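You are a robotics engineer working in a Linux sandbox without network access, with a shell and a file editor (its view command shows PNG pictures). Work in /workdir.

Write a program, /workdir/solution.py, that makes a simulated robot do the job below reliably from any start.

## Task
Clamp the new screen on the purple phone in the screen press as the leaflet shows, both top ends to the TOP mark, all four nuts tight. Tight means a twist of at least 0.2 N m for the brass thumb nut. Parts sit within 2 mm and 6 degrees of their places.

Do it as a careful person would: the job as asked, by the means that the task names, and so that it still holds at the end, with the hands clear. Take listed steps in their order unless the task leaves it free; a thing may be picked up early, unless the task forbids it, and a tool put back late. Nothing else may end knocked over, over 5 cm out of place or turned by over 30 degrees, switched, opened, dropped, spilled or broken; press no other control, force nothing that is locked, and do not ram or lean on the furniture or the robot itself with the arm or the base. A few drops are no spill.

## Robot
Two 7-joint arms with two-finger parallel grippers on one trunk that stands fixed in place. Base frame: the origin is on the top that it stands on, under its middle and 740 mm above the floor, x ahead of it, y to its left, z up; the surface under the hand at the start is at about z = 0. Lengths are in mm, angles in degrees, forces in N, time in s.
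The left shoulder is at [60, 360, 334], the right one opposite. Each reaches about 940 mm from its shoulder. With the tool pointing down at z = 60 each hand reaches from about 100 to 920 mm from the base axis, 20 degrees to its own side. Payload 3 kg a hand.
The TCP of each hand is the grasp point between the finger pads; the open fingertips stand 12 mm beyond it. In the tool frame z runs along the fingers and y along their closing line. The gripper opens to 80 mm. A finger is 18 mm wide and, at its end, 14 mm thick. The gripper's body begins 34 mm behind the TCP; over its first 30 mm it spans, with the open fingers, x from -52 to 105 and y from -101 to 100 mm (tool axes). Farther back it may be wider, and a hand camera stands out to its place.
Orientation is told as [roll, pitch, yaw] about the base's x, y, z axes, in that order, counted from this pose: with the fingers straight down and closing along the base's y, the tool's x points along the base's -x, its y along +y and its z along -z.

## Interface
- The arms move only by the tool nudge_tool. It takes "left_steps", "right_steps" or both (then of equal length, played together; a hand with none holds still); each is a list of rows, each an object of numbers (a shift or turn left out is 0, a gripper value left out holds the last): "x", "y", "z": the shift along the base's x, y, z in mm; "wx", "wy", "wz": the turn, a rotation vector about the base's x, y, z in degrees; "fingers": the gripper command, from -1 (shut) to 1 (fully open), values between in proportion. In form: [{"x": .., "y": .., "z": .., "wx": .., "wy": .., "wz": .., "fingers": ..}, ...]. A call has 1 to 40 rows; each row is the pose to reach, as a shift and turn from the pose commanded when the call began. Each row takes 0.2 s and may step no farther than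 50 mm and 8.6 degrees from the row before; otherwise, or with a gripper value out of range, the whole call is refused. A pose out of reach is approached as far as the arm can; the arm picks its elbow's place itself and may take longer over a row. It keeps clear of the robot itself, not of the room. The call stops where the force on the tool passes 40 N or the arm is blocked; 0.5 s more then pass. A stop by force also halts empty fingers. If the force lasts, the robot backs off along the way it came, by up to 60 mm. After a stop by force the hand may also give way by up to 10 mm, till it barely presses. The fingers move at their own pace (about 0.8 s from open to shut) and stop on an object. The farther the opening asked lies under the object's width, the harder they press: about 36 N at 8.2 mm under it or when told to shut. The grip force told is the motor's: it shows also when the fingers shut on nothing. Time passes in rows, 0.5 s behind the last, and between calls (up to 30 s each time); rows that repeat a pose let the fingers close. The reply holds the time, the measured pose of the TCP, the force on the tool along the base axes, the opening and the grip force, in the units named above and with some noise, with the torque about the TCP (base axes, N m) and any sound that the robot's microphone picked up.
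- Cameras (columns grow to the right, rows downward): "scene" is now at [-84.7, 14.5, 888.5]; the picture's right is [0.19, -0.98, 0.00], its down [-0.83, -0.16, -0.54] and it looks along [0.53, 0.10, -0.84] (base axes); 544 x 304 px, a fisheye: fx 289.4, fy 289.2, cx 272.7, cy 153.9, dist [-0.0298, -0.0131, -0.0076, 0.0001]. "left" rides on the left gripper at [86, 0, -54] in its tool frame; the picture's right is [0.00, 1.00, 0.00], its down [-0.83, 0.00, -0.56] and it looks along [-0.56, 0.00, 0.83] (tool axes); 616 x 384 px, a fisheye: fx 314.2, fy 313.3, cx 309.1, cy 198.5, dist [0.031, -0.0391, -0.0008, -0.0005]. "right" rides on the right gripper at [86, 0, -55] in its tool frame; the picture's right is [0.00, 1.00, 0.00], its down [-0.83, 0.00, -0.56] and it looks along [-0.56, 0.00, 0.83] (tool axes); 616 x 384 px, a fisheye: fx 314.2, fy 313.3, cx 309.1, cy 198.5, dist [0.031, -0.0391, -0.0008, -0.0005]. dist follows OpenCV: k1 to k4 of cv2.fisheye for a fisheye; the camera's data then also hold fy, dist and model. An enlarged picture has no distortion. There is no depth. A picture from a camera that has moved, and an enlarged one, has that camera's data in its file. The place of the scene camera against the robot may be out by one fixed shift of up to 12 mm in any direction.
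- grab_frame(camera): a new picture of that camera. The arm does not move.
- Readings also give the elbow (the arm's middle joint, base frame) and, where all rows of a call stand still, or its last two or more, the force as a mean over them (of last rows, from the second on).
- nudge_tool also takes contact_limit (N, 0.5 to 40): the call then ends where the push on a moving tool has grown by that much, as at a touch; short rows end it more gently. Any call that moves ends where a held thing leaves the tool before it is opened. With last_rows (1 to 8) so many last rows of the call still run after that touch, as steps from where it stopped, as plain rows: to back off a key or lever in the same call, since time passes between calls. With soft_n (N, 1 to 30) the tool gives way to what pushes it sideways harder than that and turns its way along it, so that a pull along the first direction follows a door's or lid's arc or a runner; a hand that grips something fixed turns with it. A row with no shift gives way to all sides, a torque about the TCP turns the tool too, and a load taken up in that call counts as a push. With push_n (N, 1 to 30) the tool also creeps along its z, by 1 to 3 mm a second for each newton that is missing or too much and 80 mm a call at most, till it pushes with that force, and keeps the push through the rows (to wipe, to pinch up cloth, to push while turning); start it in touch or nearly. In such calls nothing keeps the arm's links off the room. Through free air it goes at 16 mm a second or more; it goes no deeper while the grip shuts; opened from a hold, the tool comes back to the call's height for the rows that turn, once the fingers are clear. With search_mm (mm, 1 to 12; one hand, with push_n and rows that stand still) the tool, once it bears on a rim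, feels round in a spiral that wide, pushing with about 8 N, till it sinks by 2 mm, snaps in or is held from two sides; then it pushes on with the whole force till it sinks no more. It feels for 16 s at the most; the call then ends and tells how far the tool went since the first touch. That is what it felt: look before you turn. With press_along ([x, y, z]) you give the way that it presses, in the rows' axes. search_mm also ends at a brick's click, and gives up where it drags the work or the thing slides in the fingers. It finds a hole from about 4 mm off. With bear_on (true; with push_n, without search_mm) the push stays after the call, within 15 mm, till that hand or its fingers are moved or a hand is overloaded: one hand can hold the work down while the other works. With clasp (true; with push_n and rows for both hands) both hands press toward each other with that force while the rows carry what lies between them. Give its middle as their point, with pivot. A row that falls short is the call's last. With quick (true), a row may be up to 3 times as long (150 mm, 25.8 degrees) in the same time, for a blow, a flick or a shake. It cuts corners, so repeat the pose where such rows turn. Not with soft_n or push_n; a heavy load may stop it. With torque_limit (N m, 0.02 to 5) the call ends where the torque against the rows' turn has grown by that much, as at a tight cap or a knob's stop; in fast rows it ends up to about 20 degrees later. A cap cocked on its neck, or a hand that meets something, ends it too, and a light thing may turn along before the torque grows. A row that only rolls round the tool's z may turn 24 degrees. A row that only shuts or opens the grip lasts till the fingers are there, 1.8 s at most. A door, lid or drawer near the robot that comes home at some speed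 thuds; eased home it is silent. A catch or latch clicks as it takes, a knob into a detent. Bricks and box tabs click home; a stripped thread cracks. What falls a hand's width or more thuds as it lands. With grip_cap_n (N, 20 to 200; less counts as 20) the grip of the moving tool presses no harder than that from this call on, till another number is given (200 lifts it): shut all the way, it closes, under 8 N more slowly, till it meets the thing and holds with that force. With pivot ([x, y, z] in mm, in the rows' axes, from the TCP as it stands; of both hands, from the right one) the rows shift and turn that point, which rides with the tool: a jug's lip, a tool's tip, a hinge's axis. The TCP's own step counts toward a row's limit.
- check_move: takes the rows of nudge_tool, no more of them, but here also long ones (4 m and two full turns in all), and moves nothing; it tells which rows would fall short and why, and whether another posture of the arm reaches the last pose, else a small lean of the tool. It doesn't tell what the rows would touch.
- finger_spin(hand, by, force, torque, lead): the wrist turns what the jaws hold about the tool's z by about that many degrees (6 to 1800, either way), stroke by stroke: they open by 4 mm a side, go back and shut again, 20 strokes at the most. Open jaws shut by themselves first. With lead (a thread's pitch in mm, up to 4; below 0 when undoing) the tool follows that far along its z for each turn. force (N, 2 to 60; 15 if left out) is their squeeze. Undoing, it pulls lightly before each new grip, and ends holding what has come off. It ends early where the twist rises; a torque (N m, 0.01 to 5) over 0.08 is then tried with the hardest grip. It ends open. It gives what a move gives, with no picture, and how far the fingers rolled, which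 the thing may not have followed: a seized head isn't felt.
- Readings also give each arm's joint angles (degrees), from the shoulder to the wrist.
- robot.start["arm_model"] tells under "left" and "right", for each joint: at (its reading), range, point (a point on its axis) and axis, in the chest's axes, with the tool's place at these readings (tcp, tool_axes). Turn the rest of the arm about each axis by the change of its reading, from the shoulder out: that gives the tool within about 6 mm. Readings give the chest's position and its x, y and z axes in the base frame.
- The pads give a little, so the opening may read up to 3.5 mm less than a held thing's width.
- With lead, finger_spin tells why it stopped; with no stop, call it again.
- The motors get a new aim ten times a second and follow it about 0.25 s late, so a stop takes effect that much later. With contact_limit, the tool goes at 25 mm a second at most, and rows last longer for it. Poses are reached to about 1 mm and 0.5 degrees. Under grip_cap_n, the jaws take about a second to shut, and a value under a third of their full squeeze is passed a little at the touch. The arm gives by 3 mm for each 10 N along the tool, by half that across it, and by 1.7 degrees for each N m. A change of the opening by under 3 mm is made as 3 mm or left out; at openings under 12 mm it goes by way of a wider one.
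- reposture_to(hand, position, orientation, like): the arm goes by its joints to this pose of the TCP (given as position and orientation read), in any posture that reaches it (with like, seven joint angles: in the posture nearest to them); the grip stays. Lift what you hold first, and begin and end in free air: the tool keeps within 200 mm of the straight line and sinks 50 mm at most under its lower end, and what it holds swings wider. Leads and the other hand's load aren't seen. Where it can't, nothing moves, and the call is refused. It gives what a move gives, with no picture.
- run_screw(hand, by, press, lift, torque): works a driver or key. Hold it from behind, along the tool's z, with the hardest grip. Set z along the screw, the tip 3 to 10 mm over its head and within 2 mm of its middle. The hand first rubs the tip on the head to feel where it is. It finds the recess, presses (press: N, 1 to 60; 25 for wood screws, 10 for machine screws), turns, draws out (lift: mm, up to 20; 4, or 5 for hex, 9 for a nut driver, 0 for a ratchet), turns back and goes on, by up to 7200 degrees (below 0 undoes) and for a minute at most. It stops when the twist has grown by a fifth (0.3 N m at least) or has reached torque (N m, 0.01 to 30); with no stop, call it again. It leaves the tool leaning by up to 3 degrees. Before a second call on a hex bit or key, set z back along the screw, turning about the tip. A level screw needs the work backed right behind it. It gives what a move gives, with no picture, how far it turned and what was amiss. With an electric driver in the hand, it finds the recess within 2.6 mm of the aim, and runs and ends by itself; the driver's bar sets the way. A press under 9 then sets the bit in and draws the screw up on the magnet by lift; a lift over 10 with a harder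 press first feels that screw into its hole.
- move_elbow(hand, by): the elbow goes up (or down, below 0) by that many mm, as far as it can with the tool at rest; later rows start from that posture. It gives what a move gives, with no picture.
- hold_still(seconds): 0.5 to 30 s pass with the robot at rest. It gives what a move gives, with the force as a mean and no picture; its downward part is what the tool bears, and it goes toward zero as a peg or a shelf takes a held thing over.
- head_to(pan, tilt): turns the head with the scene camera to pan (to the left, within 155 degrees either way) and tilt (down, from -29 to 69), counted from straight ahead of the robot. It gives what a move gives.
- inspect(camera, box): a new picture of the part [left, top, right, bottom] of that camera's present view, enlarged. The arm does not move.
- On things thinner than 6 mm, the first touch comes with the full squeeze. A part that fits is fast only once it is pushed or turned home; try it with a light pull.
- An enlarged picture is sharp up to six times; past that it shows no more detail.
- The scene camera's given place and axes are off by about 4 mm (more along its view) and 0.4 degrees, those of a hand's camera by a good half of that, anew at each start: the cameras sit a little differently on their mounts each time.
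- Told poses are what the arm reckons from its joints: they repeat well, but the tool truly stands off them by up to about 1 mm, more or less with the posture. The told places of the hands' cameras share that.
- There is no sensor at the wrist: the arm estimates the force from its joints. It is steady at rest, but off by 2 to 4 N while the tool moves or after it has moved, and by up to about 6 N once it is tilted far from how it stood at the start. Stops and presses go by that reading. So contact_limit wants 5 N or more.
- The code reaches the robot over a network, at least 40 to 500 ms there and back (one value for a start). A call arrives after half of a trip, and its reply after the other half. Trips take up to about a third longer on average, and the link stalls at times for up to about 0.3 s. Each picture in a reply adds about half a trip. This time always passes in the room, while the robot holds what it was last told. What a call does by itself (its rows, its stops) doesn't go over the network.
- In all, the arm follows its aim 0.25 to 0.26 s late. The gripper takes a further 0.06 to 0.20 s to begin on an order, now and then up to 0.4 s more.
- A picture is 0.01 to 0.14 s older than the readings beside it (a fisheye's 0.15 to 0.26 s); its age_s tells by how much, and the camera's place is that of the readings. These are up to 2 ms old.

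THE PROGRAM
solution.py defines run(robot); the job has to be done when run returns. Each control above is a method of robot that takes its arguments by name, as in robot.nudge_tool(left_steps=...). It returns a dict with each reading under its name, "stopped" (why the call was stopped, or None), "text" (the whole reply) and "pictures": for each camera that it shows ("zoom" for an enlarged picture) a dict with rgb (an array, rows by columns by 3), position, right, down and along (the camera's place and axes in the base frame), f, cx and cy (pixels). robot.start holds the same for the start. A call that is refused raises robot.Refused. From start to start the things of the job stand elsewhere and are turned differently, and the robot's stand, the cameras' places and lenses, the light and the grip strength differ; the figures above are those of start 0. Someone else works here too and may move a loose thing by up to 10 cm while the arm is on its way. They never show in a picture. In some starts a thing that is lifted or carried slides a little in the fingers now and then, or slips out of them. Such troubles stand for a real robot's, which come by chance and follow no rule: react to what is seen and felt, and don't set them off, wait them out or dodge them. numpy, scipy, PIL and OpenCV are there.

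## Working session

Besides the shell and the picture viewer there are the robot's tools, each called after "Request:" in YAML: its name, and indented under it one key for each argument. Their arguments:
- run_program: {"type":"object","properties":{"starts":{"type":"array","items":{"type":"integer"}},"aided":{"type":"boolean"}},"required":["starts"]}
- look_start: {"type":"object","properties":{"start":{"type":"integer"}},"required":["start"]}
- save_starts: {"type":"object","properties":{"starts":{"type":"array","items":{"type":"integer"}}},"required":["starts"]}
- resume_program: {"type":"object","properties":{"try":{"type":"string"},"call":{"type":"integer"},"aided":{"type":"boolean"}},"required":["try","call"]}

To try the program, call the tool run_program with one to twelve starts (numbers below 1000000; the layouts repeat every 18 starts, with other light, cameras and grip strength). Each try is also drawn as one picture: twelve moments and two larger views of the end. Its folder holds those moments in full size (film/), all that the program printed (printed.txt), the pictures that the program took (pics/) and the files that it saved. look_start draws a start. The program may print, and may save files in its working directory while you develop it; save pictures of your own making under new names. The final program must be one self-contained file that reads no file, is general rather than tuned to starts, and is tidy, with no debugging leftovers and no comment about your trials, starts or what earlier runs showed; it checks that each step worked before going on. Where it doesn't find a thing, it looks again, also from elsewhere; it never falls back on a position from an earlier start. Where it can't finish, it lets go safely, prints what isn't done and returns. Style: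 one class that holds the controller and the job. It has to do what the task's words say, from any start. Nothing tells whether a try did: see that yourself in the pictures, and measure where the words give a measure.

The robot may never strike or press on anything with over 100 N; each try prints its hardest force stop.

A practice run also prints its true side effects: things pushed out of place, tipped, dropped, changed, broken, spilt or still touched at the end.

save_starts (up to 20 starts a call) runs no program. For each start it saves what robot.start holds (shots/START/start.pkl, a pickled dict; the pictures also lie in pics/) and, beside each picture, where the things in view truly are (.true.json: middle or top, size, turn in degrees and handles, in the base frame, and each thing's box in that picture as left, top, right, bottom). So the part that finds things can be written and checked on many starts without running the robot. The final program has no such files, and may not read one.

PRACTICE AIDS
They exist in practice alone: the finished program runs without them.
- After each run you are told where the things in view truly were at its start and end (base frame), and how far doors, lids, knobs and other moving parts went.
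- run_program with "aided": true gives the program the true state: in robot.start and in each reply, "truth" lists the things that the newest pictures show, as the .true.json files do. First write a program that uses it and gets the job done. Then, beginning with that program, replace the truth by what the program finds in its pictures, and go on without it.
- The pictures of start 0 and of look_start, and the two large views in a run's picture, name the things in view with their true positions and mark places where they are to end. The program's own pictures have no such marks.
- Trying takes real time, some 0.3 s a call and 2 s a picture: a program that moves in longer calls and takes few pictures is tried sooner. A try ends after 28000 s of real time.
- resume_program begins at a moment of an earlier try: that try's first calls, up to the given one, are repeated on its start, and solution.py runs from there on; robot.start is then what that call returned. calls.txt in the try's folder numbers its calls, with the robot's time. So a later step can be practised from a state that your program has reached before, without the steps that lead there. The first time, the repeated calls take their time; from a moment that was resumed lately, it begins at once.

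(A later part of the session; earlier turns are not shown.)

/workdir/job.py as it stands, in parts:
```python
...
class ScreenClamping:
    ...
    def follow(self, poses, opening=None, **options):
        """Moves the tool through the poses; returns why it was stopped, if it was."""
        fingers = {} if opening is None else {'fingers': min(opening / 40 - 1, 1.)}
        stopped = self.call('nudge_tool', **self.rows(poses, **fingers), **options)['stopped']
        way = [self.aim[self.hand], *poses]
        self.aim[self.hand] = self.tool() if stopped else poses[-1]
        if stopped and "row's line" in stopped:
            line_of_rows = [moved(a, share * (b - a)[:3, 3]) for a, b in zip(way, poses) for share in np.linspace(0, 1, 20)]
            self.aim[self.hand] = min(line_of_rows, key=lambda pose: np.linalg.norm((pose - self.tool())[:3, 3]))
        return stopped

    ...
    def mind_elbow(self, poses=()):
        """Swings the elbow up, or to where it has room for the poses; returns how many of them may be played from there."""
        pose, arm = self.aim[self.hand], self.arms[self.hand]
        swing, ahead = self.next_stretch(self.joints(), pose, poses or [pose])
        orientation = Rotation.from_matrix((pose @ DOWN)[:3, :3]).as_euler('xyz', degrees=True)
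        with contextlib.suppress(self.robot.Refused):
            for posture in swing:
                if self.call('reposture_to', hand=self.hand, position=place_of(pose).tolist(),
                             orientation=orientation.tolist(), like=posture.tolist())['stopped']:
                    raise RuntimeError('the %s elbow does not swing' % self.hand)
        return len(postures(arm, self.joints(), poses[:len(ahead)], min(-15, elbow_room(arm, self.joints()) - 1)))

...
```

View /workdir/v/a.png

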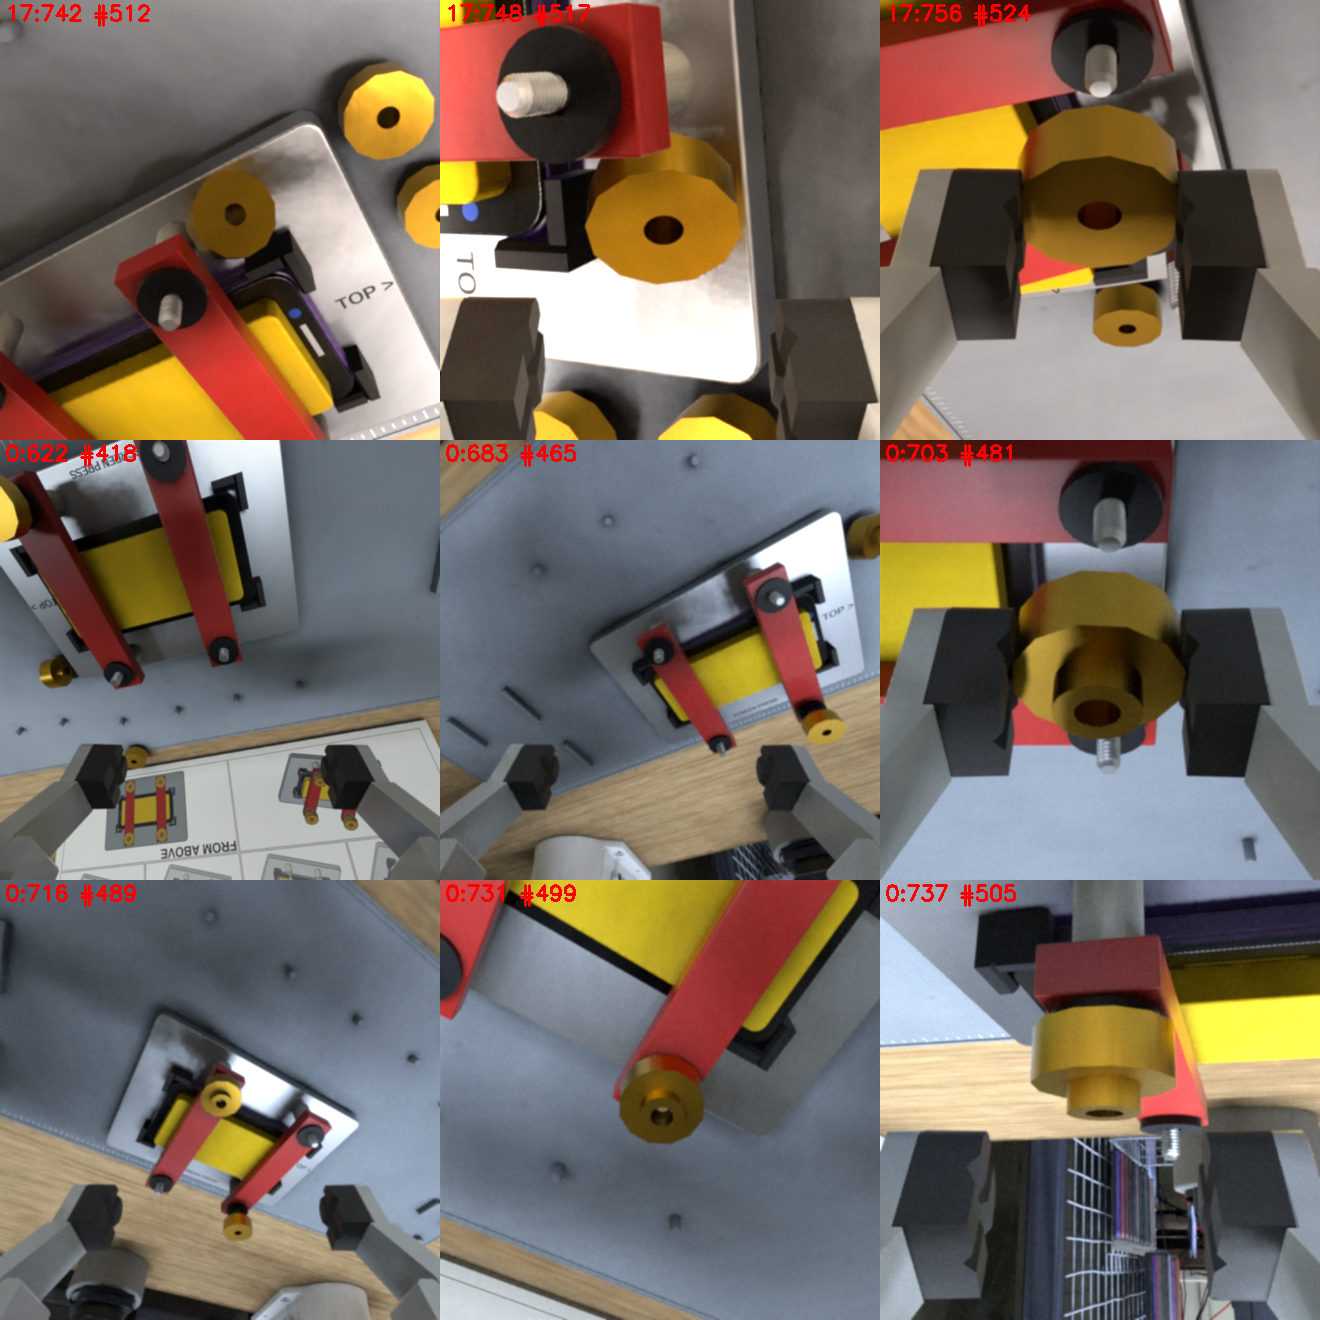

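```bash
cd /workdir && sed -n '900,1090p' runs/027_start6/log.txt | grep -v "inspect\|PRESS d\|  fit \|FELT" | sed 's/F\[[^]]*\]//; s/nudge_tool//; s/reposture_to/RP/' | cut -c1-200 | awk 'length>0' | head -120
```

```text
SEAT nut d[ 0.06 -0.08  5.73] r[ 0.74  0.57 -0.03]
===== g ['nut', array([38., 52.])] call 629
   #631 t1166  r  p[290.6, -142.5, 105.3] o[-0.1, 0.0, 150.2]  w80.0 g0 el[101, -343, 658] q7=-101 q4=171 q3=-19
STOCK 0.1s 
     nut [ 290.5  -142.57   10.5 ] yaw 127.2 tilt 180.0 0.99 TRUE [261.0, -53.0, 63.0] yaw 53.0 tilt 0
PLAN True nut staging right cost 7.97 pick [ 293.59 -146.65   19.35] yaw 127.2 lean [23.91 18.12] put [454.63 194.68  22.47] yaw -180.0 lean [  0. -55.]
   #636 t1174  r  p[303.0, -158.7, 45.6] o[-0.2, -29.9, 127.5]  w32.5 g0 el[146, -240, 625] q7=-164 q4=159 q3=-40
   #638 t1179  r {'contact_limit': 8} p[287.6, -147.1, 19.0] o[-0.1, -30.3, 55.6]  w32.5 g0 el[119, -196, 610] q7=-157 q4=161 q3=-35
   #639 t1181  r {'grip_cap_n': 200} p[287.6, -147.1, 19.2] o[-0.1, -30.2, 55.7]  w23.4 g24 el[119, -196, 611] q7=-157 q4=161 q3=-35
   #640 t1183  r  p[287.3, -147.3, 58.8] o[-0.1, -30.2, 55.7]  w23.4 g24 el[117, -255, 638] q7=-162 q4=162 q3=-39
   #641 out of reach [454.8  194.86  36.71] yaw -179.8 lean [ -0.02 -54.8 ] every row is in reach
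   #642 out of reach [454.8  194.86  36.71] yaw -179.8 lean [ -0.02 -54.8 ] every row is in reach
   #643 out of reach [454.8  194.86  36.71] yaw -179.8 lean [ -0.02 -54.8 ] every row is in reach
   #644 out of reach [454.8  194.86  36.71] yaw -179.8 lean [ -0.02 -54.8 ] every row is in reach
PRINT there is no free way for the right hand
===== recover call 644
   #646 t1186  r  p[287.2, -146.8, 125.3] o[-0.1, -30.2, 55.7]  w23.4 g24 el[113, -356, 656] q7=-177 q4=162 q3=-38
   #648 t1190  r  p[287.5, -147.4, 33.8] o[0.1, -30.2, 55.4]  w23.4 g24 el[120, -218, 622] q7=-159 q4=161 q3=-36
   #649 t1193  r {'contact_limit': 6} p[287.9, -146.5, 19.3] o[0.1, -30.2, 55.4]  w23.4 g24 el[121, -197, 611] q7=-157 q4=160 q3=-34 STOP stopped in row 11 (right hand): F changed by as much as was as
   #650 t1194  r  p[287.8, -146.5, 19.2] o[0.1, -30.2, 55.4]  w33.4 g0 el[121, -197, 611] q7=-157 q4=160 q3=-34
   #651 t1197  r  p[280.1, -157.7, 94.6] o[0.0, -30.2, 55.4]  w33.4 g0 el[118, -325, 654] q7=-172 q4=164 q3=-41
   #653 t1207  r  p[290.0, -143.1, 105.0] o[-0.9, 2.6, -150.3]  w79.8 g0 el[72, -313, 657] q7=-179 q4=172 q3=29
   #654 t1209  r  p[290.8, -142.1, 105.5] o[0.1, 0.2, -135.2]  w79.8 g0 el[75, -315, 657] q7=-190 q4=171 q3=27
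STOCK 0.1s 
     nut [ 290.89 -141.69   10.5 ] yaw 84.1 tilt 180.0 0.98 TRUE [261.0, -53.0, 63.0] yaw 53.0 tilt 0
PLAN True nut staging right cost 7.80 pick [ 295.03 -144.69   19.35] yaw 144.1 lean [17.59 24.3 ] put [455.75 190.49  22.47] yaw -150.0 lean [ 27.5  -47.63]
   #659 t1219  r  p[307.3, -153.6, 45.5] o[0.0, -30.0, 144.1]  w32.9 g0 el[193, -298, 626] q7=-158 q4=157 q3=16
   #661 t1223  r {'contact_limit': 8} p[292.9, -146.2, 19.3] o[-0.2, -29.9, 97.6]  w32.9 g0 el[214, -284, 612] q7=-174 q4=157 q3=23
   #662 t1224  r {'grip_cap_n': 200} p[292.7, -146.2, 19.3] o[-0.2, -30.0, 97.6]  w23.6 g24 el[214, -285, 612] q7=-174 q4=157 q3=23
   #663 t1227  r  p[291.9, -146.6, 58.9] o[-0.2, -30.0, 97.7]  w23.6 g24 el[158, -297, 639] q7=-160 q4=163 q3=26
   #665 t1229 RP r  p[292.0, -146.5, 58.9] o[-0.2, -30.0, 97.7]  w23.6 g24 el[165, -305, 638] q7=-160 q4=162 q3=38
   #666 t1233  r  p[447.8, 172.8, 78.0] o[-20.1, 46.8, -172.5]  w23.6 g24 el[150, -88, 491] q7=-163 q4=119 q3=-12
   #667 t1234 RP r  p[447.7, 172.4, 77.7] o[-20.1, 46.6, -172.5]  w23.6 g24 el[146, -86, 490] q7=-161 q4=120 q3=-14
   #668 t1236  r  p[455.7, 191.0, 66.6] o[0.1, 54.9, -149.7]  w23.6 g24 el[109, -58, 449] q7=-171 q4=113 q3=-24
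   #669 t1237  r  p[456.8, 196.0, 57.6] o[-0.9, 55.4, -150.4]  w23.6 g24 el[111, -55, 438] q7=-170 q4=111 q3=-24 STOP stopped in row 4 (right hand): the arm was blocked (hand on something outside); th
      TEXT ['the right wrist leant on something, up to 43 N', 'hardest press of base, trunk or arm so far: 42 N']
PRINT a move was stopped in row 4 (right hand): the arm was blocked (hand on something outside); the commanded pose is now the measured one
===== recover call 669
   #671 t1238 RP r  p[456.8, 195.3, 57.6] o[-0.8, 55.4, -150.5]  w23.6 g24 el[111, -55, 438] q7=-170 q4=111 q3=-24
      TEXT ['the right wrist leant on something, up to 5 N', 'hardest press of base, trunk or arm so far: 42 N']
   #672 t1242  r  p[456.8, 195.7, 124.4] o[-0.9, 55.4, -150.5]  w23.6 g24 el[94, -73, 487] q7=-172 q4=117 q3=-29
      TEXT ['hardest press of base, trunk or arm so far: 42 N']
   #673 t1244 RP r  p[456.9, 195.7, 124.9] o[-0.8, 55.4, -150.5]  w23.6 g24 el[117, -80, 493] q7=-184 q4=114 q3=-20
      TEXT ['hardest press of base, trunk or arm so far: 42 N']
   #674 t1245 RP r  p[456.6, 196.0, 124.8] o[-0.8, 55.4, -150.5]  w23.6 g24 el[111, -79, 492] q7=-182 q4=115 q3=-22
      TEXT ['hardest press of base, trunk or arm so far: 42 N']
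   #675 out of reach [ 292.7 -146.2   33.3] yaw 97.5 lean [29.76  3.76] every row is in reach
   #677 t1250  r  p[325.0, -84.3, 96.1] o[-0.1, -29.9, 97.8]  w23.6 g25 el[162, -314, 641] q7=-139 q4=157 q3=63
      TEXT ['hardest press of base, trunk or arm so far: 42 N']
   #678 t1252  r  p[292.7, -146.3, 33.4] o[0.0, -30.1, 97.3]  w23.6 g24 el[233, -335, 610] q7=-177 q4=157 q3=49
      TEXT ['hardest press of base, trunk or arm so far: 42 N']
   #679 t1256  r {'contact_limit': 6} p[293.1, -145.9, 19.1] o[0.0, -30.1, 97.3]  w23.6 g24 el[251, -332, 598] q7=-183 q4=155 q3=44 STOP stopped in row 11 (right hand): F changed by as much as was ask
      TEXT ['hardest press of base, trunk or arm so far: 42 N']
   #680 t1257  r  p[293.1, -145.9, 19.1] o[0.0, -30.1, 97.8]  w33.4 g0 el[251, -332, 598] q7=-183 q4=155 q3=44
      TEXT ['hardest press of base, trunk or arm so far: 42 N']
   #681 t1260  r  p[294.0, -158.9, 95.2] o[-0.2, -29.9, 97.7]  w33.4 g0 el[78, -293, 653] q7=-146 q4=168 q3=58
      TEXT ['hardest press of base, trunk or arm so far: 42 N']
   #683 t1270  r  p[291.7, -141.5, 105.1] o[0.0, 0.0, -29.9]  w80.0 g0 el[-44, -215, 608] q7=30 q4=165 q3=87
      TEXT ['hardest press of base, trunk or arm so far: 42 N']
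STOCK 0.1s 
     nut [ 292.11 -141.22   10.5 ] yaw -43.1 tilt 180.0 1.00 TRUE [261.0, -53.0, 63.0] yaw 53.0 tilt 0
PLAN True nut staging right cost 7.85 pick [ 295.84 -144.72   19.35] yaw 136.9 lean [20.49 21.91] put [455.75 190.49  22.47] yaw -150.0 lean [ 27.5  -47.63]
   #687 t1278 RP r  p[291.2, -141.5, 105.1] o[0.0, 0.0, -29.8]  w80.0 g0 el[10, -254, 639] q7=40 q4=167 q3=78
      TEXT ['hardest press of base, trunk or arm so far: 42 N']
   #688 t1280 RP r  p[291.3, -141.6, 105.3] o[0.0, 0.1, -29.9]  w80.0 g0 el[39, -279, 650] q7=49 q4=169 q3=65
      TEXT ['hardest press of base, trunk or arm so far: 42 N']
   #689 t1281 RP r  p[291.9, -141.1, 105.3] o[0.0, 0.0, -29.9]  w80.0 g0 el[58, -296, 654] q7=56 q4=170 q3=51
      TEXT ['hardest press of base, trunk or arm so far: 42 N']
   #690 t1282 RP r  p[291.6, -141.2, 105.5] o[0.0, 0.0, -29.8]  w80.0 g0 el[71, -309, 656] q7=62 q4=170 q3=35
      TEXT ['hardest press of base, trunk or arm so far: 42 N']
   #691 t1284 RP r  p[291.4, -141.0, 105.4] o[0.0, 0.0, -29.9]  w80.0 g0 el[80, -318, 657] q7=67 q4=170 q3=21
      TEXT ['hardest press of base, trunk or arm so far: 42 N']
   #692 t1285 RP r  p[291.5, -141.0, 105.5] o[0.0, 0.0, -29.8]  w80.0 g0 el[92, -330, 658] q7=73 q4=171 q3=0
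      TEXT ['hardest press of base, trunk or arm so far: 42 N']
   #694 t1291  r  p[308.1, -157.2, 66.6] o[10.4, -23.9, 112.1]  w32.5 g0 el[142, -278, 639] q7=-134 q4=160 q3=-32
      TEXT ['hardest press of base, trunk or arm so far: 42 N']
   #695 t1293  r  p[306.5, -155.2, 45.2] o[-0.1, -30.1, 136.7]  w32.5 g0 el[161, -251, 625] q7=-165 q4=157 q3=-28
      TEXT ['hardest press of base, trunk or arm so far: 42 N']
   #697 t1297  r {'contact_limit': 8} p[299.7, -142.4, 23.5] o[-0.4, -29.1, -173.0]  w32.5 g0 el[164, -203, 601] q7=-181 q4=148 q3=-27 STOP stopped in row 16 (right hand): F changed by as much as was 
      TEXT ['hardest press of base, trunk or arm so far: 42 N']
PRINT a finger met something beside the nut
===== recover call 697
   #699 t1302  r  p[298.5, -143.3, 124.7] o[0.3, -29.2, -172.8]  w32.5 g0 el[127, -310, 650] q7=-164 q4=152 q3=-33
      TEXT ['hardest press of base, trunk or arm so far: 42 N']
   #701 t1311  r  p[291.7, -140.7, 105.4] o[0.5, -0.2, 75.1]  w79.6 g0 el[99, -338, 658] q7=-29 q4=170 q3=-14
      TEXT ['hardest press of base, trunk or arm so far: 42 N']
STOCK 0.1s 
     nut [ 292.24 -140.66   10.5 ] yaw 145.9 tilt 180.0 1.00 TRUE [261.0, -53.0, 63.0] yaw 53.0 tilt 0
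PLAN True nut staging right cost 8.13 pick [ 294.47 -145.25   19.35] yaw 115.9 lean [26.99 13.09] put [455.75 190.49  22.47] yaw -150.0 lean [ 27.5  -47.63]
   #706 t1321  r  p[300.7, -158.4, 45.8] o[0.2, -30.1, 115.9]  w33.3 g0 el[142, -243, 628] q7=-162 q4=160 q3=-41
      TEXT ['hardest press of base, trunk or arm so far: 42 N']
   #708 t1326  r {'contact_limit': 8} p[294.1, -148.1, 32.2] o[-0.5, -5.5, 33.3]  w33.3 g0 el[185, -224, 603] q7=-86 q4=153 q3=19 STOP stopped in row 13 (right hand): F changed by as much as was asked
      TEXT ['hardest press of base, trunk or arm so far: 42 N']
PRINT a finger met something beside the nut
===== recover call 708
   #710 t1330  r  p[293.7, -148.0, 124.9] o[-0.6, -5.4, 33.3]  w33.3 g0 el[193, -315, 629] q7=-125 q4=147 q3=68
      TEXT ['hardest press of base, trunk or arm so far: 42 N']
   #711 out of reach [ 292.15 -140.78  105.5 ] yaw 180.0 lean [0. 0.] every row is in reach
   #712 out of reach [ 292.15 -140.78  105.5 ] yaw 180.0 lean [0. 0.] every row is in reach
   #713 out of reach [ 292.15 -140.78  105.5 ] yaw 180.0 lean [0. 0.] every row is in reach
   #714 out of reach [ 292.15 -140.78  105.5 ] yaw 180.0 lean [0. 0.] every row is in reach
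   #715 out of reach [ 324.64 -140.78   99.77] yaw -180.0 lean [ 0. 20.] every row is in reach
   #716 out of reach [ 324.64 -140.78   99.77] yaw -180.0 lean [ 0. 20.] every row is in reach
   #717 out of reach [ 324.64 -140.78   99.77] yaw -180.0 lean [ 0. 20.] every row is in reach
   #718 out of reach [ 324.64 -140.78   99.77] yaw -180.0 lean [ 0. 20.] every row is in reach
   #719 out of reach [ 292.15 -140.78  105.5 ] yaw -150.0 lean [-0.  0.] every row is in reach
   #720 out of reach [ 292.15 -140.78  105.5 ] yaw -150.0 lean [-0.  0.] every row is in reach
   #721 out of reach [ 292.15 -140.78  105.5 ] yaw -150.0 lean [-0.  0.] every row is in reach
   #722 out of reach [ 292.15 -140.78  105.5 ] yaw -150.0 lean [-0.  0.] every row is in reach
   #723 out of reach [ 320.29 -157.02   99.77] yaw 150.0 lean [10.   17.32] every row is in reach
   #724 out of reach [ 320.29 -157.02   99.77] yaw 150.0 lean [10.   17.32] every row is in reach
   #725 out of reach [ 320.29 -157.02   99.77] yaw 150.0 lean [10.   17.32] every row is in reach
   #726 out of reach [ 320.29 -157.02   99.77] yaw 150.0 lean [10.   17.32] every row is in reach
   #727 out of reach [ 292.15 -140.78  105.5 ] yaw -135.0 lean [-0.  0.] every row is in reach
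   #728 out of reach [ 292.15 -140.78  105.5 ] yaw -135.0 lean [-0.  0.] every row is in reach
   #729 out of reach [ 292.15 -140.78  105.5 ] yaw -135.0 lean [-0.  0.] every row is in reach
   #730 out of reach [ 292.15 -140.78  105.5 ] yaw -135.0 lean [-0.  0.] every row is in reach
   #731 out of reach [ 315.12 -117.8    99.77] yaw 135.0 lean [-14.14  14.14] every row is in reach
   #732 out of reach [ 315.12 -117.8    99.77] yaw 135.0 lean [-14.14  14.14] every row is in reach
   #733 out of reach [ 315.12 -117.8    99.77] yaw 135.0 lean [-14.14  14.14] every row is in reach
```

```bash
cd /workdir && sed -n '872,935p;1125,1160p' runs/027_start9/log.txt | grep -v "inspect\|PRESS d\|  fit \|FELT\|TEXT" | sed 's/F\[[^]]*\]//; s/nudge_tool//; s/reposture_to/RP/' | cut -c1-170 | awk '/out of reach/{if(n++<2)print;next}{n=0;print}' | head -70
```

```text
   #620 t945  l  p[248.0, -77.5, 117.7] o[0.0, 0.0, 164.9]  w80.0 g0 el[133, 239, 628] q7=-123 q4=142 q3=16
STOCK 0.6s 
     nut [246.75 -77.56  22.5 ] yaw 145.3 tilt 180.0 0.92 TRUE [248.0, -76.0, 23.0] yaw 125.0 tilt 180
PLAN True nut staging left cost 8.53 pick [247.1  -73.33  31.2 ] yaw -94.7 lean [-25.91   2.15] put [423.93 160.87  22.79] yaw 180.0 lean [  0. -54.]
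   #625 t957  l  p[247.9, -64.5, 48.5] o[-0.1, -26.1, -94.8]  w33.3 g0 el[270, 242, 554] q7=-80 q4=150 q3=53
   #627 t960  l {'contact_limit': 8} p[247.7, -73.4, 31.1] o[-0.2, -26.0, -98.6]  w33.3 g0 el[278, 231, 540] q7=-82 q4=147 q3=50
   #628 t961  l {'grip_cap_n': 200} p[247.8, -73.3, 31.2] o[-0.2, -26.0, -98.6]  w24.9 g28 el[278, 231, 540] q7=-82 q4=147 q3=50
   #629 t964  l  p[247.5, -73.3, 83.7] o[-0.2, -26.0, -98.6]  w24.9 g28 el[232, 254, 591] q7=-78 q4=150 q3=56
   #630 out of reach [423.95 160.5   36.88] yaw -179.8 lean [  0.17 -54.  ] every row is in reach
   #631 out of reach [423.95 160.5   36.88] yaw -179.8 lean [  0.17 -54.  ] every row is in reach
   #633 t970  l  p[395.0, -6.3, 145.0] o[0.2, 54.2, -179.8]  w24.9 g27 el[32, 105, 536] q7=-194 q4=134 q3=-32
   #634 t971 RP l  p[395.1, -6.9, 144.4] o[0.2, 54.1, -179.8]  w24.9 g28 el[17, 103, 530] q7=-194 q4=134 q3=-36
PRINT the left elbow has no room
===== recover call 634
   #636 t972  l  p[395.4, -6.5, 149.6] o[0.3, 54.1, -179.7]  w24.9 g28 el[13, 104, 532] q7=-196 q4=134 q3=-38
   #637 t974 RP l  p[395.2, -6.9, 149.6] o[0.2, 54.2, -179.8]  w24.9 g28 el[6, 103, 528] q7=-197 q4=134 q3=-40
   #638 t975 RP l  p[395.3, -7.1, 149.3] o[0.3, 54.1, -179.7]  w24.9 g28 el[6, 103, 528] q7=-197 q4=134 q3=-39
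   #640 t976 RP l  p[395.3, -7.1, 149.3] o[0.3, 54.1, -179.7]  w24.9 g28 el[6, 103, 528] q7=-197 q4=134 q3=-39
   #641 t977 RP l  p[395.3, -7.1, 149.3] o[0.3, 54.1, -179.7]  w24.9 g28 el[6, 103, 528] q7=-197 q4=134 q3=-39
   #642 t981  l  p[247.4, -73.3, 45.1] o[0.0, -25.9, -98.6]  w24.9 g28 el[233, 202, 562] q7=-176 q4=127 q3=39
   #643 t984  l {'contact_limit': 6} p[247.5, -72.8, 31.5] o[0.0, -25.9, -98.6]  w24.9 g28 el[230, 192, 557] q7=-175 q4=127 q3=35 STOP stopped in row 10 (left hand): F ch
   #644 t986  l  p[247.6, -72.9, 31.4] o[0.0, -25.9, -98.6]  w32.8 g0 el[230, 192, 557] q7=-175 q4=127 q3=35
   #645 t988  l  p[249.4, -62.3, 94.7] o[0.0, -25.9, -98.6]  w32.8 g0 el[241, 245, 580] q7=-173 q4=130 q3=56
   #646 out of reach [246.61 -77.12 117.69] yaw -165.0 lean [-0.  0.] every row is in reach
   #647 out of reach [246.61 -77.12 117.69] yaw -165.0 lean [-0.  0.] every row is in reach
PRINT the left hand finds no place to look from
===== recover call 677
   #679 t997  l  p[249.9, -62.3, 125.2] o[0.0, -25.9, -98.7]  w32.8 g0 el[247, 266, 584] q7=-175 q4=130 q3=65
   #861 out of reach [ 354.88 -220.71   72.18] yaw -120.0 lean [ 49.36 -28.5 ] every row is in reach
   #862 out of reach [ 354.88 -220.71   72.18] yaw -120.0 lean [ 49.36 -28.5 ] every row is in reach
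PLAN False nut staging left cost 11.44 pick [246.24 -74.23  30.68] yaw -74.0 lean [-17.3   -4.96] put [ 354.88 -220.71   22.18] yaw -120.0 lean [ 49.36 -28.5 ]
   #863 out of reach [246.61 -75.54  79.88] yaw -74.0 lean [-9.61 -2.76] every row is in reach
PLAN True nut staging left cost 12.03 pick [246.61 -75.54  29.88] yaw -74.0 lean [-9.61 -2.76] put [431.46  87.    17.88] yaw -60.0 lean [-8.66 -5.  ]
   #866 out of reach [245.58 -71.96  50.97] yaw -74.0 lean [-9.61 -2.76] every row is in reach
   #868 t1077 RP l  p[255.4, -45.9, 111.7] o[-20.0, -0.1, -15.2]  w79.5 g0 el[249, 248, 576] q7=-110 q4=125 q3=54
   #869 t1080  l  p[245.9, -71.5, 50.8] o[0.0, -9.8, -74.0]  w32.5 g0 el[200, 154, 546] q7=-152 q4=116 q3=28
   #871 t1083  l {'contact_limit': 8} p[247.9, -75.3, 30.6] o[0.3, -10.3, -105.9]  w32.5 g0 el[250, 166, 516] q7=-181 q4=114 q3=40
   #872 t1084  l {'grip_cap_n': 200} p[247.7, -75.4, 30.2] o[0.2, -10.4, -105.8]  w24.9 g28 el[250, 166, 515] q7=-181 q4=115 q3=40
   #873 t1086  l  p[247.1, -75.7, 82.7] o[0.2, -10.1, -105.9]  w24.9 g28 el[242, 185, 541] q7=-188 q4=114 q3=44
   #874 out of reach [431.66  87.46  32.2 ] yaw -60.0 lean [-8.91 -5.37] left hand would fall short: row 2 (row 2: joint 5, 6, 7 at its end (1 is at the shoulder); short 
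   #875 out of reach [431.66  87.46  32.2 ] yaw -60.0 lean [-8.91 -5.37] left hand would fall short: row 2 (row 2: joint 5, 6, 7 at its end (1 is at the shoulder); short 
   #878 t1091  l  p[431.7, 87.5, 32.2] o[0.2, -10.5, -60.1]  w24.9 g28 el[296, 264, 538] q7=-168 q4=118 q3=30
   #879 t1094  l {'contact_limit': 6} p[432.0, 87.2, 18.2] o[0.2, -10.5, -60.1]  w24.9 g28 el[300, 258, 531] q7=-167 q4=118 q3=28 STOP stopped in row 11 (left hand): F ch
   #880 t1095  l  p[432.0, 87.2, 18.1] o[0.2, -10.5, -60.1]  w33.1 g0 el[299, 258, 531] q7=-166 q4=118 q3=28
   #881 t1098  l  p[428.9, 91.3, 94.7] o[0.2, -10.5, -60.1]  w33.1 g0 el[280, 296, 567] q7=-171 q4=120 q3=41
   #882 out of reach [460. 360. 270.] yaw -0.0 lean [ 0. -0.] every row is in reach
   #883 out of reach [460. 360. 270.] yaw -0.0 lean [ 0. -0.] every row is in reach
PRINT there is no free way for the left hand
===== recover call 885
   #887 t1111  l  p[429.2, 91.3, 125.0] o[0.2, -10.5, -60.1]  w33.1 g0 el[269, 305, 579] q7=-176 q4=119 q3=44
   #888 out of reach [460. 360. 270.] yaw -0.0 lean [ 0. -0.] every row is in reach
   #889 out of reach [460. 360. 270.] yaw -0.0 lean [ 0. -0.] every row is in reach
PRINT there is no free way for the left hand
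===== recover call 891
```

```bash
cd /workdir && grep -n "^def \|^[A-Z_]* = " vis.py geo.py | cut -c1-150; sed -n '/^def on_floor/,$p' vis.py
```

```text
vis.py:5:def make_camera(picture):
vis.py:13:def posed(camera, pose):
vis.py:17:def project(camera, points):
vis.py:28:def in_picture(camera, pixels, margin=2):
vis.py:32:def in_view(camera, place, occluders):
vis.py:36:def sample(camera, pixels):
vis.py:41:def drop_to(eye, points, z):
vis.py:46:def top_view(camera, centre, half, step):
vis.py:58:def colour_mask(colour, image):
vis.py:71:COLOUR = {'phone': 'purple', 'screen': 'grey', 'pad': 'yellow', 'bar': 'red', 'sleeve': 'grey', 'washer': 'grey',
vis.py:75:YAWS = np.arange(-5, 6, 2.5)
vis.py:79:def line(start, end, count, wall=(0, 0, 0), cap=UP):
vis.py:85:def circle(radius, z, count, cap=1, wall=1, x=0., y=0.):
vis.py:91:def rectangle(half_x, half_y, z, corner, counts, cap=1, middle=(0, 0)):
vis.py:100:def edge_model(kind):
vis.py:135:EDGES = {kind: edge_model(kind) for kind in (*SIZE, 'press', 'loaded press', 'leaflet')}
vis.py:138:def visible_edges(kind, pose, eye, occluders=()):
vis.py:156:def match_edges(camera, pose, points, tangents, reach):
vis.py:175:def fit(cameras, kind, pose, reach, spread, occluders=()):
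vis.py:210:def slide_templates(camera, kind, poses, radius, step, occluders=()):
vis.py:244:def colour_share(camera, kind, pose, occluders=()):
vis.py:264:def stands_out(camera, kind, pose):
vis.py:277:def locate(camera, kind, poses, radius, spread, occluders=(), tries=4):
vis.py:298:def resting_poses(kind, eye, place, floors, yaws=()):
vis.py:311:def leaning_poses(kind, eye, place, floors, yaws):
vis.py:318:def refit(camera, kind, pose, score, occluders):
vis.py:330:def find_part(camera, kind, place, radius, yaws, floors, occluders):
vis.py:344:def patch_mask(kind, image, valid):
vis.py:356:def paint(mask, corner, eye, solid, value):
vis.py:365:def detect(camera, kind, centre, half, floors=None, occluders=(), carriers=()):
vis.py:402:def on_floor(camera, kind, pose, floors, slack):
vis.py:413:def at_rest(camera, kind, pose, floors, solids):
vis.py:428:def in_order(camera, kind, pose, sharp):
vis.py:438:def patch_colours(camera, pose, xs, ys, z):
vis.py:444:def top_end_first(camera, kind, pose):
vis.py:453:def lettering(camera, press):
vis.py:459:def hand_eye(cameras, presses, occluders):
geo.py:21:SIZE = {'phone': (132, 64, 8, 9), 'screen': (132, 64, 2, 9), 'pad': (116, 50, 10, 4), 'bar': (128, 22, 10, 0),
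geo.py:23:BORE = {'sleeve': 3.5, 'washer': 3.3, 'nut': 3.3, 'bar': 3.5}
geo.py:25:MARKINGS = {'phone': [((-11.7, 0), 35, 25), ((43, 0), 14, 25), ((43, -9), 8, 11)], 'screen': [((48, 0), 7, 15)]}
geo.py:26:ROUND = ('sleeve', 'washer', 'nut')
geo.py:29:STUDS = ((38, -52), (-38, 52), (-38, -52), (38, 52))
geo.py:37:UP = np.array([0., 0., 1.])
geo.py:40:def shift(x=0., y=0., z=0.):
geo.py:46:def turn(x=0., y=0., z=0.):
geo.py:53:def pose_of(place, axes):
geo.py:59:def inverse(pose):
geo.py:66:def apply(pose, points):
geo.py:70:def place_of(pose):
geo.py:74:def moved(pose, by=(0, 0, 0), rotation=(0, 0, 0)):
geo.py:81:def rotation_between(start, end):
geo.py:85:def unit(vectors):
geo.py:90:def angle(a, b):
geo.py:94:def heading(vector):
geo.py:98:def wrap(degrees):
geo.py:102:def box(xs, ys, zs, radius=0, pose=np.eye(4)):
geo.py:108:def part_solid(kind, pose):
geo.py:112:def distance(solid, points):
geo.py:121:def extent(solid):
geo.py:126:def top_of(solid):
geo.py:130:def hidden(points, eye, solids):
geo.py:141:def height_span(kind, pose):
geo.py:148:def grid(xs, ys, zs, radius):
geo.py:152:def part_balls(kind, pose):
geo.py:159:def clearance(poses, balls, solids):
geo.py:170:def settled(kind, pose, solids):
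geo.py:184:def press_solids(pose):
geo.py:194:def mat_solid(press):
geo.py:198:def peg_solids(press):
geo.py:202:def leaflet_solid(pose):
geo.py:206:def levelled(pose):
geo.py:211:ROBOT_FEET = [box((-52, 52), (-52, 52), (0, 55), 52), box((-95, 78), (-33, 33), (75, 125)),
geo.py:213:POST = box((-95, 35), (-38, 38), (0, 700))
geo.py:214:ROBOT_UPRIGHTS = [POST, *[box((-20, 140), (y - 80, y + 80), (0, 420), 80) for y in (-360, 360)]]
def on_floor(camera, kind, pose, floors, slack):
    """A pose laid flat on the nearest floor, if it lies that close to it."""
    tilt = angle(pose[:3, 2], UP)
    rest = 90 * round(tilt / 90) * (kind in ('sleeve', 'nut'))
    flat = shift(*pose[:3, 3]) @ turn(z=heading(pose[:3, 2])) @ turn(y=rest) if rest else levelled(pose)
    rise = min(np.array(floors) - height_span(kind, flat)[0], key=abs)
    if abs(rise) > slack or abs(tilt - rest) > slack + 0.5:
        return pose
    return moved(flat, drop_to(place_of(camera.pose), place_of(pose), pose[2, 3] + rise) - place_of(pose))


def at_rest(camera, kind, pose, floors, solids):
    """A pose from a hand's camera, put down on the solids or the floors where it lies close to that."""
    if kind not in ROUND and pose[2, 2] > 0.85:
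        propped = pose
        for _ in range(2):
            propped = settled(kind, moved(propped, drop_to(place_of(camera.pose), place_of(pose), propped[2, 3]) - place_of(propped)), solids)
        if angle(propped[:3, 2], UP) > 1 and angle(propped[:3, 2], pose[:3, 2]) < 4 and abs(propped - pose)[2, 3] < 6:
            return propped
    if kind == 'washer' and 0 < angle(pose[:3, 2], UP) < 15:  # a small tilt hardly shows in its outline
        flat, sure = fit([camera], kind, on_floor(camera, kind, levelled(pose), floors, 4), 1.5, (3, 3, .01, .01, .01, 1))
        if sure > fit([camera], kind, pose, 1, (.01,) * 6)[1] - 0.05:
            pose = flat
    return on_floor(camera, kind, pose, floors, 2.5)


def in_order(camera, kind, pose, sharp):
    """A fitted pose with its upper side up where both are alike, and its top end first."""
    if pose[2, 2] < 0 and (kind != 'nut' or not sharp):
        pose = pose @ turn(x=180)
    if kind in ROUND:
        tilt = angle(pose[:3, 2], UP)
        pose = shift(*pose[:3, 3]) @ turn(z=heading(pose[:3, 2])) @ turn(y=tilt * (tilt > 4))
    return top_end_first(camera, kind, pose)


def patch_colours(camera, pose, xs, ys, z):
    """The colours of a level rectangle in the frame of pose, as far as it is in the picture."""
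    pixels = project(camera, apply(pose, list(itertools.product(np.arange(*xs, 0.5), np.arange(*ys, 0.5), [z]))))
    return sample(camera, pixels[None])[0][in_picture(camera, pixels)]


def top_end_first(camera, kind, pose):
    """The pose with its x toward the phone's green board or the screen's green label."""
    def green_share(way):
        colours = patch_colours(camera, way, (25, 58), (-22, 22), 1)
        return colour_mask('green', colours).sum() / max(len(colours), 1)

    return max((pose, pose @ turn(z=180)), key=green_share) if kind in MARKINGS else pose


def lettering(camera, press):
    """How much dark print the press's plate has where the TOP mark belongs."""
    light = patch_colours(camera, press, (74, 92), (-6, 6), PLATE_TOP).mean(1)
    return 1 - np.percentile(light, 5) / np.median(light) if len(light) else 0


def hand_eye(cameras, presses, occluders):
    """The error of a hand camera's mount, and the press's pose, from its fits in pictures from several sides."""
    start = levelled(presses[0])
    start[:3, 3] = *np.mean([press[:2, 3] for press in presses], 0), BED_TOP
    # The unknowns: the mount's error, the press's shift and turn, and the arm's own small error at each picture.
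    spread = np.r_[3, 3, 3, .25, .25, .25, 20, 20, 5, np.tile([.15, .15, .15, .03, .03, .03], len(cameras))]

    def unpack(x):
        error = shift(*x[:3]) @ turn(*x[3:6])
        views = [posed(camera, moved(camera.pose @ error, e[:3], e[3:])) for camera, e in zip(cameras, x[9:].reshape(-1, 6))]
        return error, moved(start, (*x[6:8], 0), UP * x[8]), views

    def residuals(x):
        _, press, views = unpack(x)
        misses = np.concatenate([((project(view, apply(press, points)) - pixels) * normals).sum(1) * strength
                                 for view, (points, pixels, normals, strength) in zip(views, matches)]) / tolerance
        return np.r_[np.sign(misses) * np.sqrt(np.log1p(misses ** 2)), x / spread]

    x, views = np.zeros(len(spread)), cameras
    for tolerance in (10, 2, 0.7, 0.5):
        matches = []
        for view, press in zip(views, presses):
            points, tangents = visible_edges('press', press, place_of(view.pose), occluders)
            matches.append((points, *match_edges(view, press, points, tangents, max(2.5, min(2 * tolerance, 4)))))
        x = least_squares(residuals, x, max_nfev=25).x
        error, press, views = unpack(x)
        presses = [press] * len(views)
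    return error, press
```

```bash
cd /workdir && sed -n '68,135p;244,400p' vis.py
```

```text
    return np.max([red, green, blue], 0) < 1.42 * np.min([red, green, blue], 0)


COLOUR = {'phone': 'purple', 'screen': 'grey', 'pad': 'yellow', 'bar': 'red', 'sleeve': 'grey', 'washer': 'grey',
          'nut': 'yellow', 'squeezed pad': 'yellow'}
SEEN, SURE = 0.5, 0.66  # the least score of a fit that counts, and of one that is acted on
NEAR, FAR = (10, 10, 3, 6, 6, 5), (10, 10, 2, 1, 1, 5)  # how freely a resting part is fitted, from a hand and from the head
YAWS = np.arange(-5, 6, 2.5)


# An edge model has a row for each sample: its point, its tangent, and the normals of the wall and the cap that meet there.
def line(start, end, count, wall=(0, 0, 0), cap=UP):
    start, end = np.array(start, float), np.array(end, float)
    points = start + (np.arange(count)[:, None] + 0.5) / count * (end - start)
    return np.stack(np.broadcast_arrays(points, unit(end - start), np.array(wall, float), np.array(cap, float)), 1)


def circle(radius, z, count, cap=1, wall=1, x=0., y=0.):
    around = (np.arange(count) + 0.5) * 2 * np.pi / count
    out = np.stack([np.cos(around), np.sin(around), np.zeros(count)], 1)
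    return np.stack(np.broadcast_arrays(out * radius + (x, y, z), np.cross(UP, out), out * wall, UP * cap), 1)


def rectangle(half_x, half_y, z, corner, counts, cap=1, middle=(0, 0)):
    x, y = half_x - corner, half_y - corner
    edges = np.concatenate([edge for s in (-1, 1) for edge in (
        line((-x, s * half_y, z), (x, s * half_y, z), counts[0], (0, s, 0), UP * cap),
        line((s * half_x, -y, z), (s * half_x, y, z), counts[1], (s, 0, 0), UP * cap))])
    edges[:, 0, :2] += middle
    return edges


def edge_model(kind):
    """The sharp edges of a thing, and its cylinders (x, y, radius, lower z, upper z)."""
    if kind == 'leaflet':
        half, rise = LEAFLET_WIDTH / 2, 110 * np.array([np.cos(np.radians(LEAFLET_SLOPE)), 0, np.sin(np.radians(LEAFLET_SLOPE))])
        return np.concatenate([line((0, -half, 0), (0, half, 0), 30)]
                              + [line((0, y, 0), rise + (0, y, 0), 18) for y in (-half, half)]), []
    if kind == 'press':
        edges = [rectangle(59, 26, 0, 2, (20, 10)), rectangle(94.5, 67.4, PLATE_TOP, 8, (16, 12))]
        for x, y in STUDS:
            i, j = np.sign(x), np.sign(y)
            edges += [circle(2, STUD_TOP, 8, x=x, y=y),
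                      line((71.3 * i, 36.5 * j, GUIDE_TOP), (71.3 * i, 21.5 * j, GUIDE_TOP), 5, cap=(-i, 0, 0)),
                      line((70.5 * i, 37.2 * j, GUIDE_TOP), (55.5 * i, 37.2 * j, GUIDE_TOP), 5, cap=(0, -j, 0)),
                      line((71.3 * i, 36.5 * j, PLATE_TOP), (71.3 * i, 21.5 * j, PLATE_TOP), 5, cap=(i, 0, 0)),
                      line((70.5 * i, 37.2 * j, PLATE_TOP), (55.5 * i, 37.2 * j, PLATE_TOP), 5, cap=(0, j, 0))]
        return np.concatenate(edges), [(x, y, 2.97, 12, 41) for x, y in STUDS]
    if kind == 'loaded press':  # with its bars on
        (edges, cylinders), bar = edge_model('press'), edge_model('bar')[0] @ turn(z=-90)[:3, :3]
        return np.concatenate([edges] + [bar + np.outer((1, 0, 0, 0), (x, 0, PLATE_TOP + 27)) for x in (-38, 38)]), cylinders
    length, width, height, corner = SIZE[kind]
    top = height / 2
    if kind in ROUND:
        radius = corner * {'nut': 0.98, 'sleeve': 1.005, 'washer': 0.995}[kind]
        bottom = top - NUT_HEAD if kind == 'nut' else -top
        edges = [circle(radius, top, 36), circle(radius, bottom, 36, -1),
                 circle(BORE[kind], top, 20, 1, 0), circle(BORE[kind], -top, 20, -1, 0)]
        return np.concatenate(edges), [] if kind == 'washer' else [(0, 0, radius, bottom, top)]
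    rim = top - (kind == 'phone')  # the phone's edges are bevelled
    edges = [rectangle(length / 2, width / 2, rim * cap, corner + 1, (20, 8), cap) for cap in (1, -1)]
    edges += [rectangle(x, y, top, 1.5, (int(x / 3), int(y / 1.5)), middle=middle) for middle, x, y in MARKINGS.get(kind, ())]
    if kind == 'bar':
        edges += [circle(BORE[kind], top * cap, 12, cap, 0, x) for cap in (1, -1) for x in (-52, 52)]
    return np.concatenate(edges), []


EDGES = {kind: edge_model(kind) for kind in (*SIZE, 'press', 'loaded press', 'leaflet')}
def colour_share(camera, kind, pose, occluders=()):
    """How much of a part's upper side has the part's colours."""
    def share(colour, points, otherwise=0):
        points = apply(pose, list(points))
        pixels = project(camera, points)
        seen = in_picture(camera, pixels) & ~hidden(points, eye, occluders)
        return colour_mask(colour, sample(camera, pixels[None])[0])[seen].mean() if seen.any() else otherwise

    half, eye = np.array(SIZE[kind][:3]) / 2, place_of(camera.pose)
    ring = circle(1, 0, 24)[:, 0]
    if kind in ROUND:
        return share(COLOUR[kind], half * (0.75 * ring + UP * np.sign(apply(inverse(pose), eye)[2]) * (0.3 if kind == 'nut' else 0.6)))
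    if kind == 'phone':
        return min(1, 2 * share('purple', itertools.product((-56, -53, 53, 56), np.linspace(-20, 20, 6), [3])))
    if kind == 'screen':
        label = share('green', itertools.product((43, 48, 53), np.linspace(-13, 13, 7), [1]), 1)
        return min(1, 4 * label) * share('grey', itertools.product((-61, -58, 58, 61), np.linspace(-20, 20, 6), [0]))
    return share(COLOUR[kind], half * (ring * (0.7, 0.5, 0) + UP * 0.5 * np.sign(pose[2, 2])))


def stands_out(camera, kind, pose):
    """The share of its outline at which a sleeve is lighter, or a washer darker, than what lies round it."""
    pixels = project(camera, apply(pose, EDGES[kind][0][:, 0]))
    hull = cv2.convexHull(pixels.astype(np.float32))[:, 0]
    along = np.r_[0, np.cumsum(np.linalg.norm(np.roll(hull, -1, 0) - hull, axis=1))]
    outline = np.stack([np.interp(np.linspace(0, along[-1], 32, False), along, np.r_[c, c[0]]) for c in hull.T], 1)
    outward = (np.roll(outline, -1, 0) - np.roll(outline, 1, 0))[:, ::-1] * (0.7, -0.7)
    within, without = sample(camera, np.array([0.7 * outline + 0.3 * outline.mean(0), outline + outward]))
    if kind == 'washer':
        return np.mean(within.sum(1) < 0.65 * without.sum(1))
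    return np.mean((within[:, 2] > 1.1 * without[:, 2]) | (within[:, 0] > 1.15 * without[:, 0]))


def locate(camera, kind, poses, radius, spread, occluders=(), tries=4):
    """The best fit of a thing near one of the given poses, and its score from 0 to 1."""
    pixel = np.linalg.norm(place_of(camera.pose) - place_of(poses[0])) / camera.focus[0]
    step = max(0.6 if kind in ROUND else 1.0, 0.8 * pixel) * (2 if kind == 'leaflet' else 1)
    best = poses[0], 0
    for _, pose in slide_templates(camera, kind, poses, radius, step, occluders)[:tries]:
        pose, score = fit([camera], kind, top_end_first(camera, kind, pose), 2.5 * step, spread, occluders)
        if kind in COLOUR:
            score *= min(1, 0.3 + colour_share(camera, kind, pose, occluders))
        if kind in COLOUR and kind not in BORE:  # it cannot stand in something else
            score *= np.interp(clearance([pose], part_balls(kind, np.eye(4)), occluders), (-8, -2.5), (0.6, 1))
        if kind in ROUND and abs(pose[2, 2]) < 0.8:  # on its side it has few marks to be known by
            doubt = abs(unit(place_of(camera.pose - pose)) @ pose[:3, 2]) / 0.22 if kind == 'washer' else (score / 0.85) ** 2
            score *= min(1, doubt) * (1 if kind == 'nut' else min(1, 1.3 * stands_out(camera, kind, pose)))
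        if score > best[1]:
            best = pose, score
        if score > 0.92:
            break
    return best


def resting_poses(kind, eye, place, floors, yaws=()):
    """The ways in which a part may rest on the floors, on the line of sight through place."""
    if kind in ROUND:
        leans = {'sleeve': [(90, 10, 180)], 'washer': [(15, 60, 360), (40, 30, 360), (65, 20, 360), (90, 15, 180)],
                 'nut': [(20, 45, 360), (40, 30, 360), (90, 20, 360), (180, 360, 360)]}[kind]
        turns = [np.eye(4)] + [turn(z=yaw) @ turn(y=lean) for lean, step, end in leans for yaw in range(0, end, step)]
    else:
        other_way = {'bar': [turn(x=90)], 'pad': []}.get(kind, [turn(z=180)])
        turns = [turn(z=yaw) @ way for way in (np.eye(4), *other_way) for yaw in yaws]
    return [shift(*drop_to(eye, place, floor - height_span(kind, pose)[0])) @ pose
            for floor in floors for pose in turns if floor != RIB_TOP or pose[2, 2] > 0.9]


def leaning_poses(kind, eye, place, floors, yaws):
    """The ways in which a long part may lean on something, on the line of sight through place."""
    leans = [(0, y) for y in (-26, -16, -8, 8, 16, 26)] + [(x, 0) for x in (-48, -34, -18, 18, 34, 48)]
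    turns = [turn(z=yaw + way) @ turn(x, y) for yaw in yaws for x, y in leans for way in ((0, 180) if kind in MARKINGS else (0,))]
    return [shift(*drop_to(eye, place, floor + 4 - height_span(kind, pose)[0])) @ pose for floor in floors for pose in turns]


def refit(camera, kind, pose, score, occluders):
    """A doubtful fit of a long part, tried anew from other heights and tilts for as long as that helps."""
    while 0.4 < score < 0.88:
        place, tilts = place_of(pose), [np.zeros(3)] + [by * axis for by in (-12, -5, 5, 12) for axis in pose[:3, :2].T]
        poses = [moved(pose, drop_to(place_of(camera.pose), place, place[2] + z) - place, tilt) for z in range(-8, 13, 4) for tilt in tilts]
        other, better = locate(camera, kind, poses, 6, NEAR, occluders, 6)
        if better < score + 0.02:
            break
        pose, score = other, better
    return pose, score


def find_part(camera, kind, place, radius, yaws, floors, occluders):
    """The best fit of a resting part near a place, and its score."""
    eye = place_of(camera.pose)
    near = eye[2] < 500
    best = locate(camera, kind, resting_poses(kind, eye, place, floors, yaws), radius, NEAR if near else FAR, occluders)
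    if near and kind not in ROUND and best[1] < 0.88:
        wider = np.arange(min(yaws) - 5, max(yaws) + 6, 5)
        leaning = locate(camera, kind, leaning_poses(kind, eye, place, {floors[0], floors[-1]}, wider), radius + 5, NEAR, occluders, 8)
        best = max((refit(camera, kind, *start, occluders) for start in (best, leaning)), key=lambda result: result[1])
    pose, score = best
    shown = len(visible_edges(kind, pose, eye, occluders)[0]) / len(visible_edges(kind, pose, eye)[0])
    return pose, score * min(1, 0.25 + shown)


def patch_mask(kind, image, valid):
    """The cells of a top view that have the look of a kind of thing."""
    light, mask = image.mean(2), colour_mask(COLOUR.get(kind, 'grey'), image)
    usual = np.median(light[valid])
    if kind == 'sleeve':
        mask &= light > 1.25 * np.maximum(cv2.medianBlur(light.astype(np.uint8), 51), 0.8 * usual)
    elif kind in ('washer', 'screen', 'press'):
        mask = (light < 0.62 * usual) & (image.max(2) - image.min(2) < 0.25 * usual)
        mask = cv2.morphologyEx(mask.astype(np.uint8), cv2.MORPH_OPEN, np.ones((3, 3) if kind == 'washer' else (11, 11)))
    return cv2.morphologyEx((mask & valid).astype(np.uint8), cv2.MORPH_CLOSE, np.ones((3, 3)))


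def paint(mask, corner, eye, solid, value):
    """Sets the cells of a top view (1 mm each, the first at corner) that a solid covers."""
    pose, half, _ = solid
    outline = apply(pose, (half + 2) * list(itertools.product((-1, 1), repeat=3)))
    if outline[:, 2].max() < eye[2] - 10:
        cells = np.round(drop_to(eye, outline, corner[2]) - corner)[:, 1::-1].astype(np.int32)
        cv2.fillConvexPoly(mask, cv2.convexHull(cells), value)


def detect(camera, kind, centre, half, floors=None, occluders=(), carriers=()):
    """Every thing of a kind in a patch of the table, as (pose, score).

    floors tells what it may rest on at a place. It is not sought in front of occluders, apart from the carriers.
    """
    eye, found = place_of(camera.pose), []
    area = 6200 if kind == 'press' else SIZE[kind][0] * SIZE[kind][1]
    image, points, valid = top_view(camera, np.array([centre[0], centre[1], 14]), half, 1)
    if not valid.any():
        return found
    free = valid.astype(np.uint8)
    for solid, value in sorted([(s, 0) for s in occluders] + [(s, 1) for s in carriers], key=lambda item: top_of(item[0])):
        paint(free, points[0, 0], eye, solid, value)
    mask = patch_mask(kind, image, valid) & free
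    for _ in range(15):
        _, labels, stats, _ = cv2.connectedComponentsWithStats(mask)
        sizes = stats[1:, cv2.CC_STAT_AREA] * (stats[1:, cv2.CC_STAT_AREA] < 4 * area)
        if sizes.max(initial=0) < 0.15 * area:
            break
        patch = labels == sizes.argmax() + 1
        middle, sides, yaw = cv2.minAreaRect(points[patch][:, :2].astype(np.float32))
        place = np.array([*middle, 14])
        yaws = yaw + 90 * (sides[1] > sides[0]) + YAWS
        if kind == 'press':
            pose, score = locate(camera, kind, [shift(*place) @ turn(z=yaw) for yaw in yaws], 10, (20, 20, 20, .5, .5, 5))
        else:
            radius = 10 + abs(max(sides) - SIZE[kind][0]) / 2
            pose, score = find_part(camera, kind, place, radius, yaws, floors(place), occluders)
        if score > SEEN and in_picture(camera, project(camera, place_of(pose)), 15):
            found.append((pose, score))
            for solid in press_solids(pose) if kind == 'press' else [part_solid(kind, pose)]:
                paint(mask, points[0, 0], eye, solid, 0)
        if mask[patch].mean() > 0.9:
            mask[patch] = 0
    return found
```

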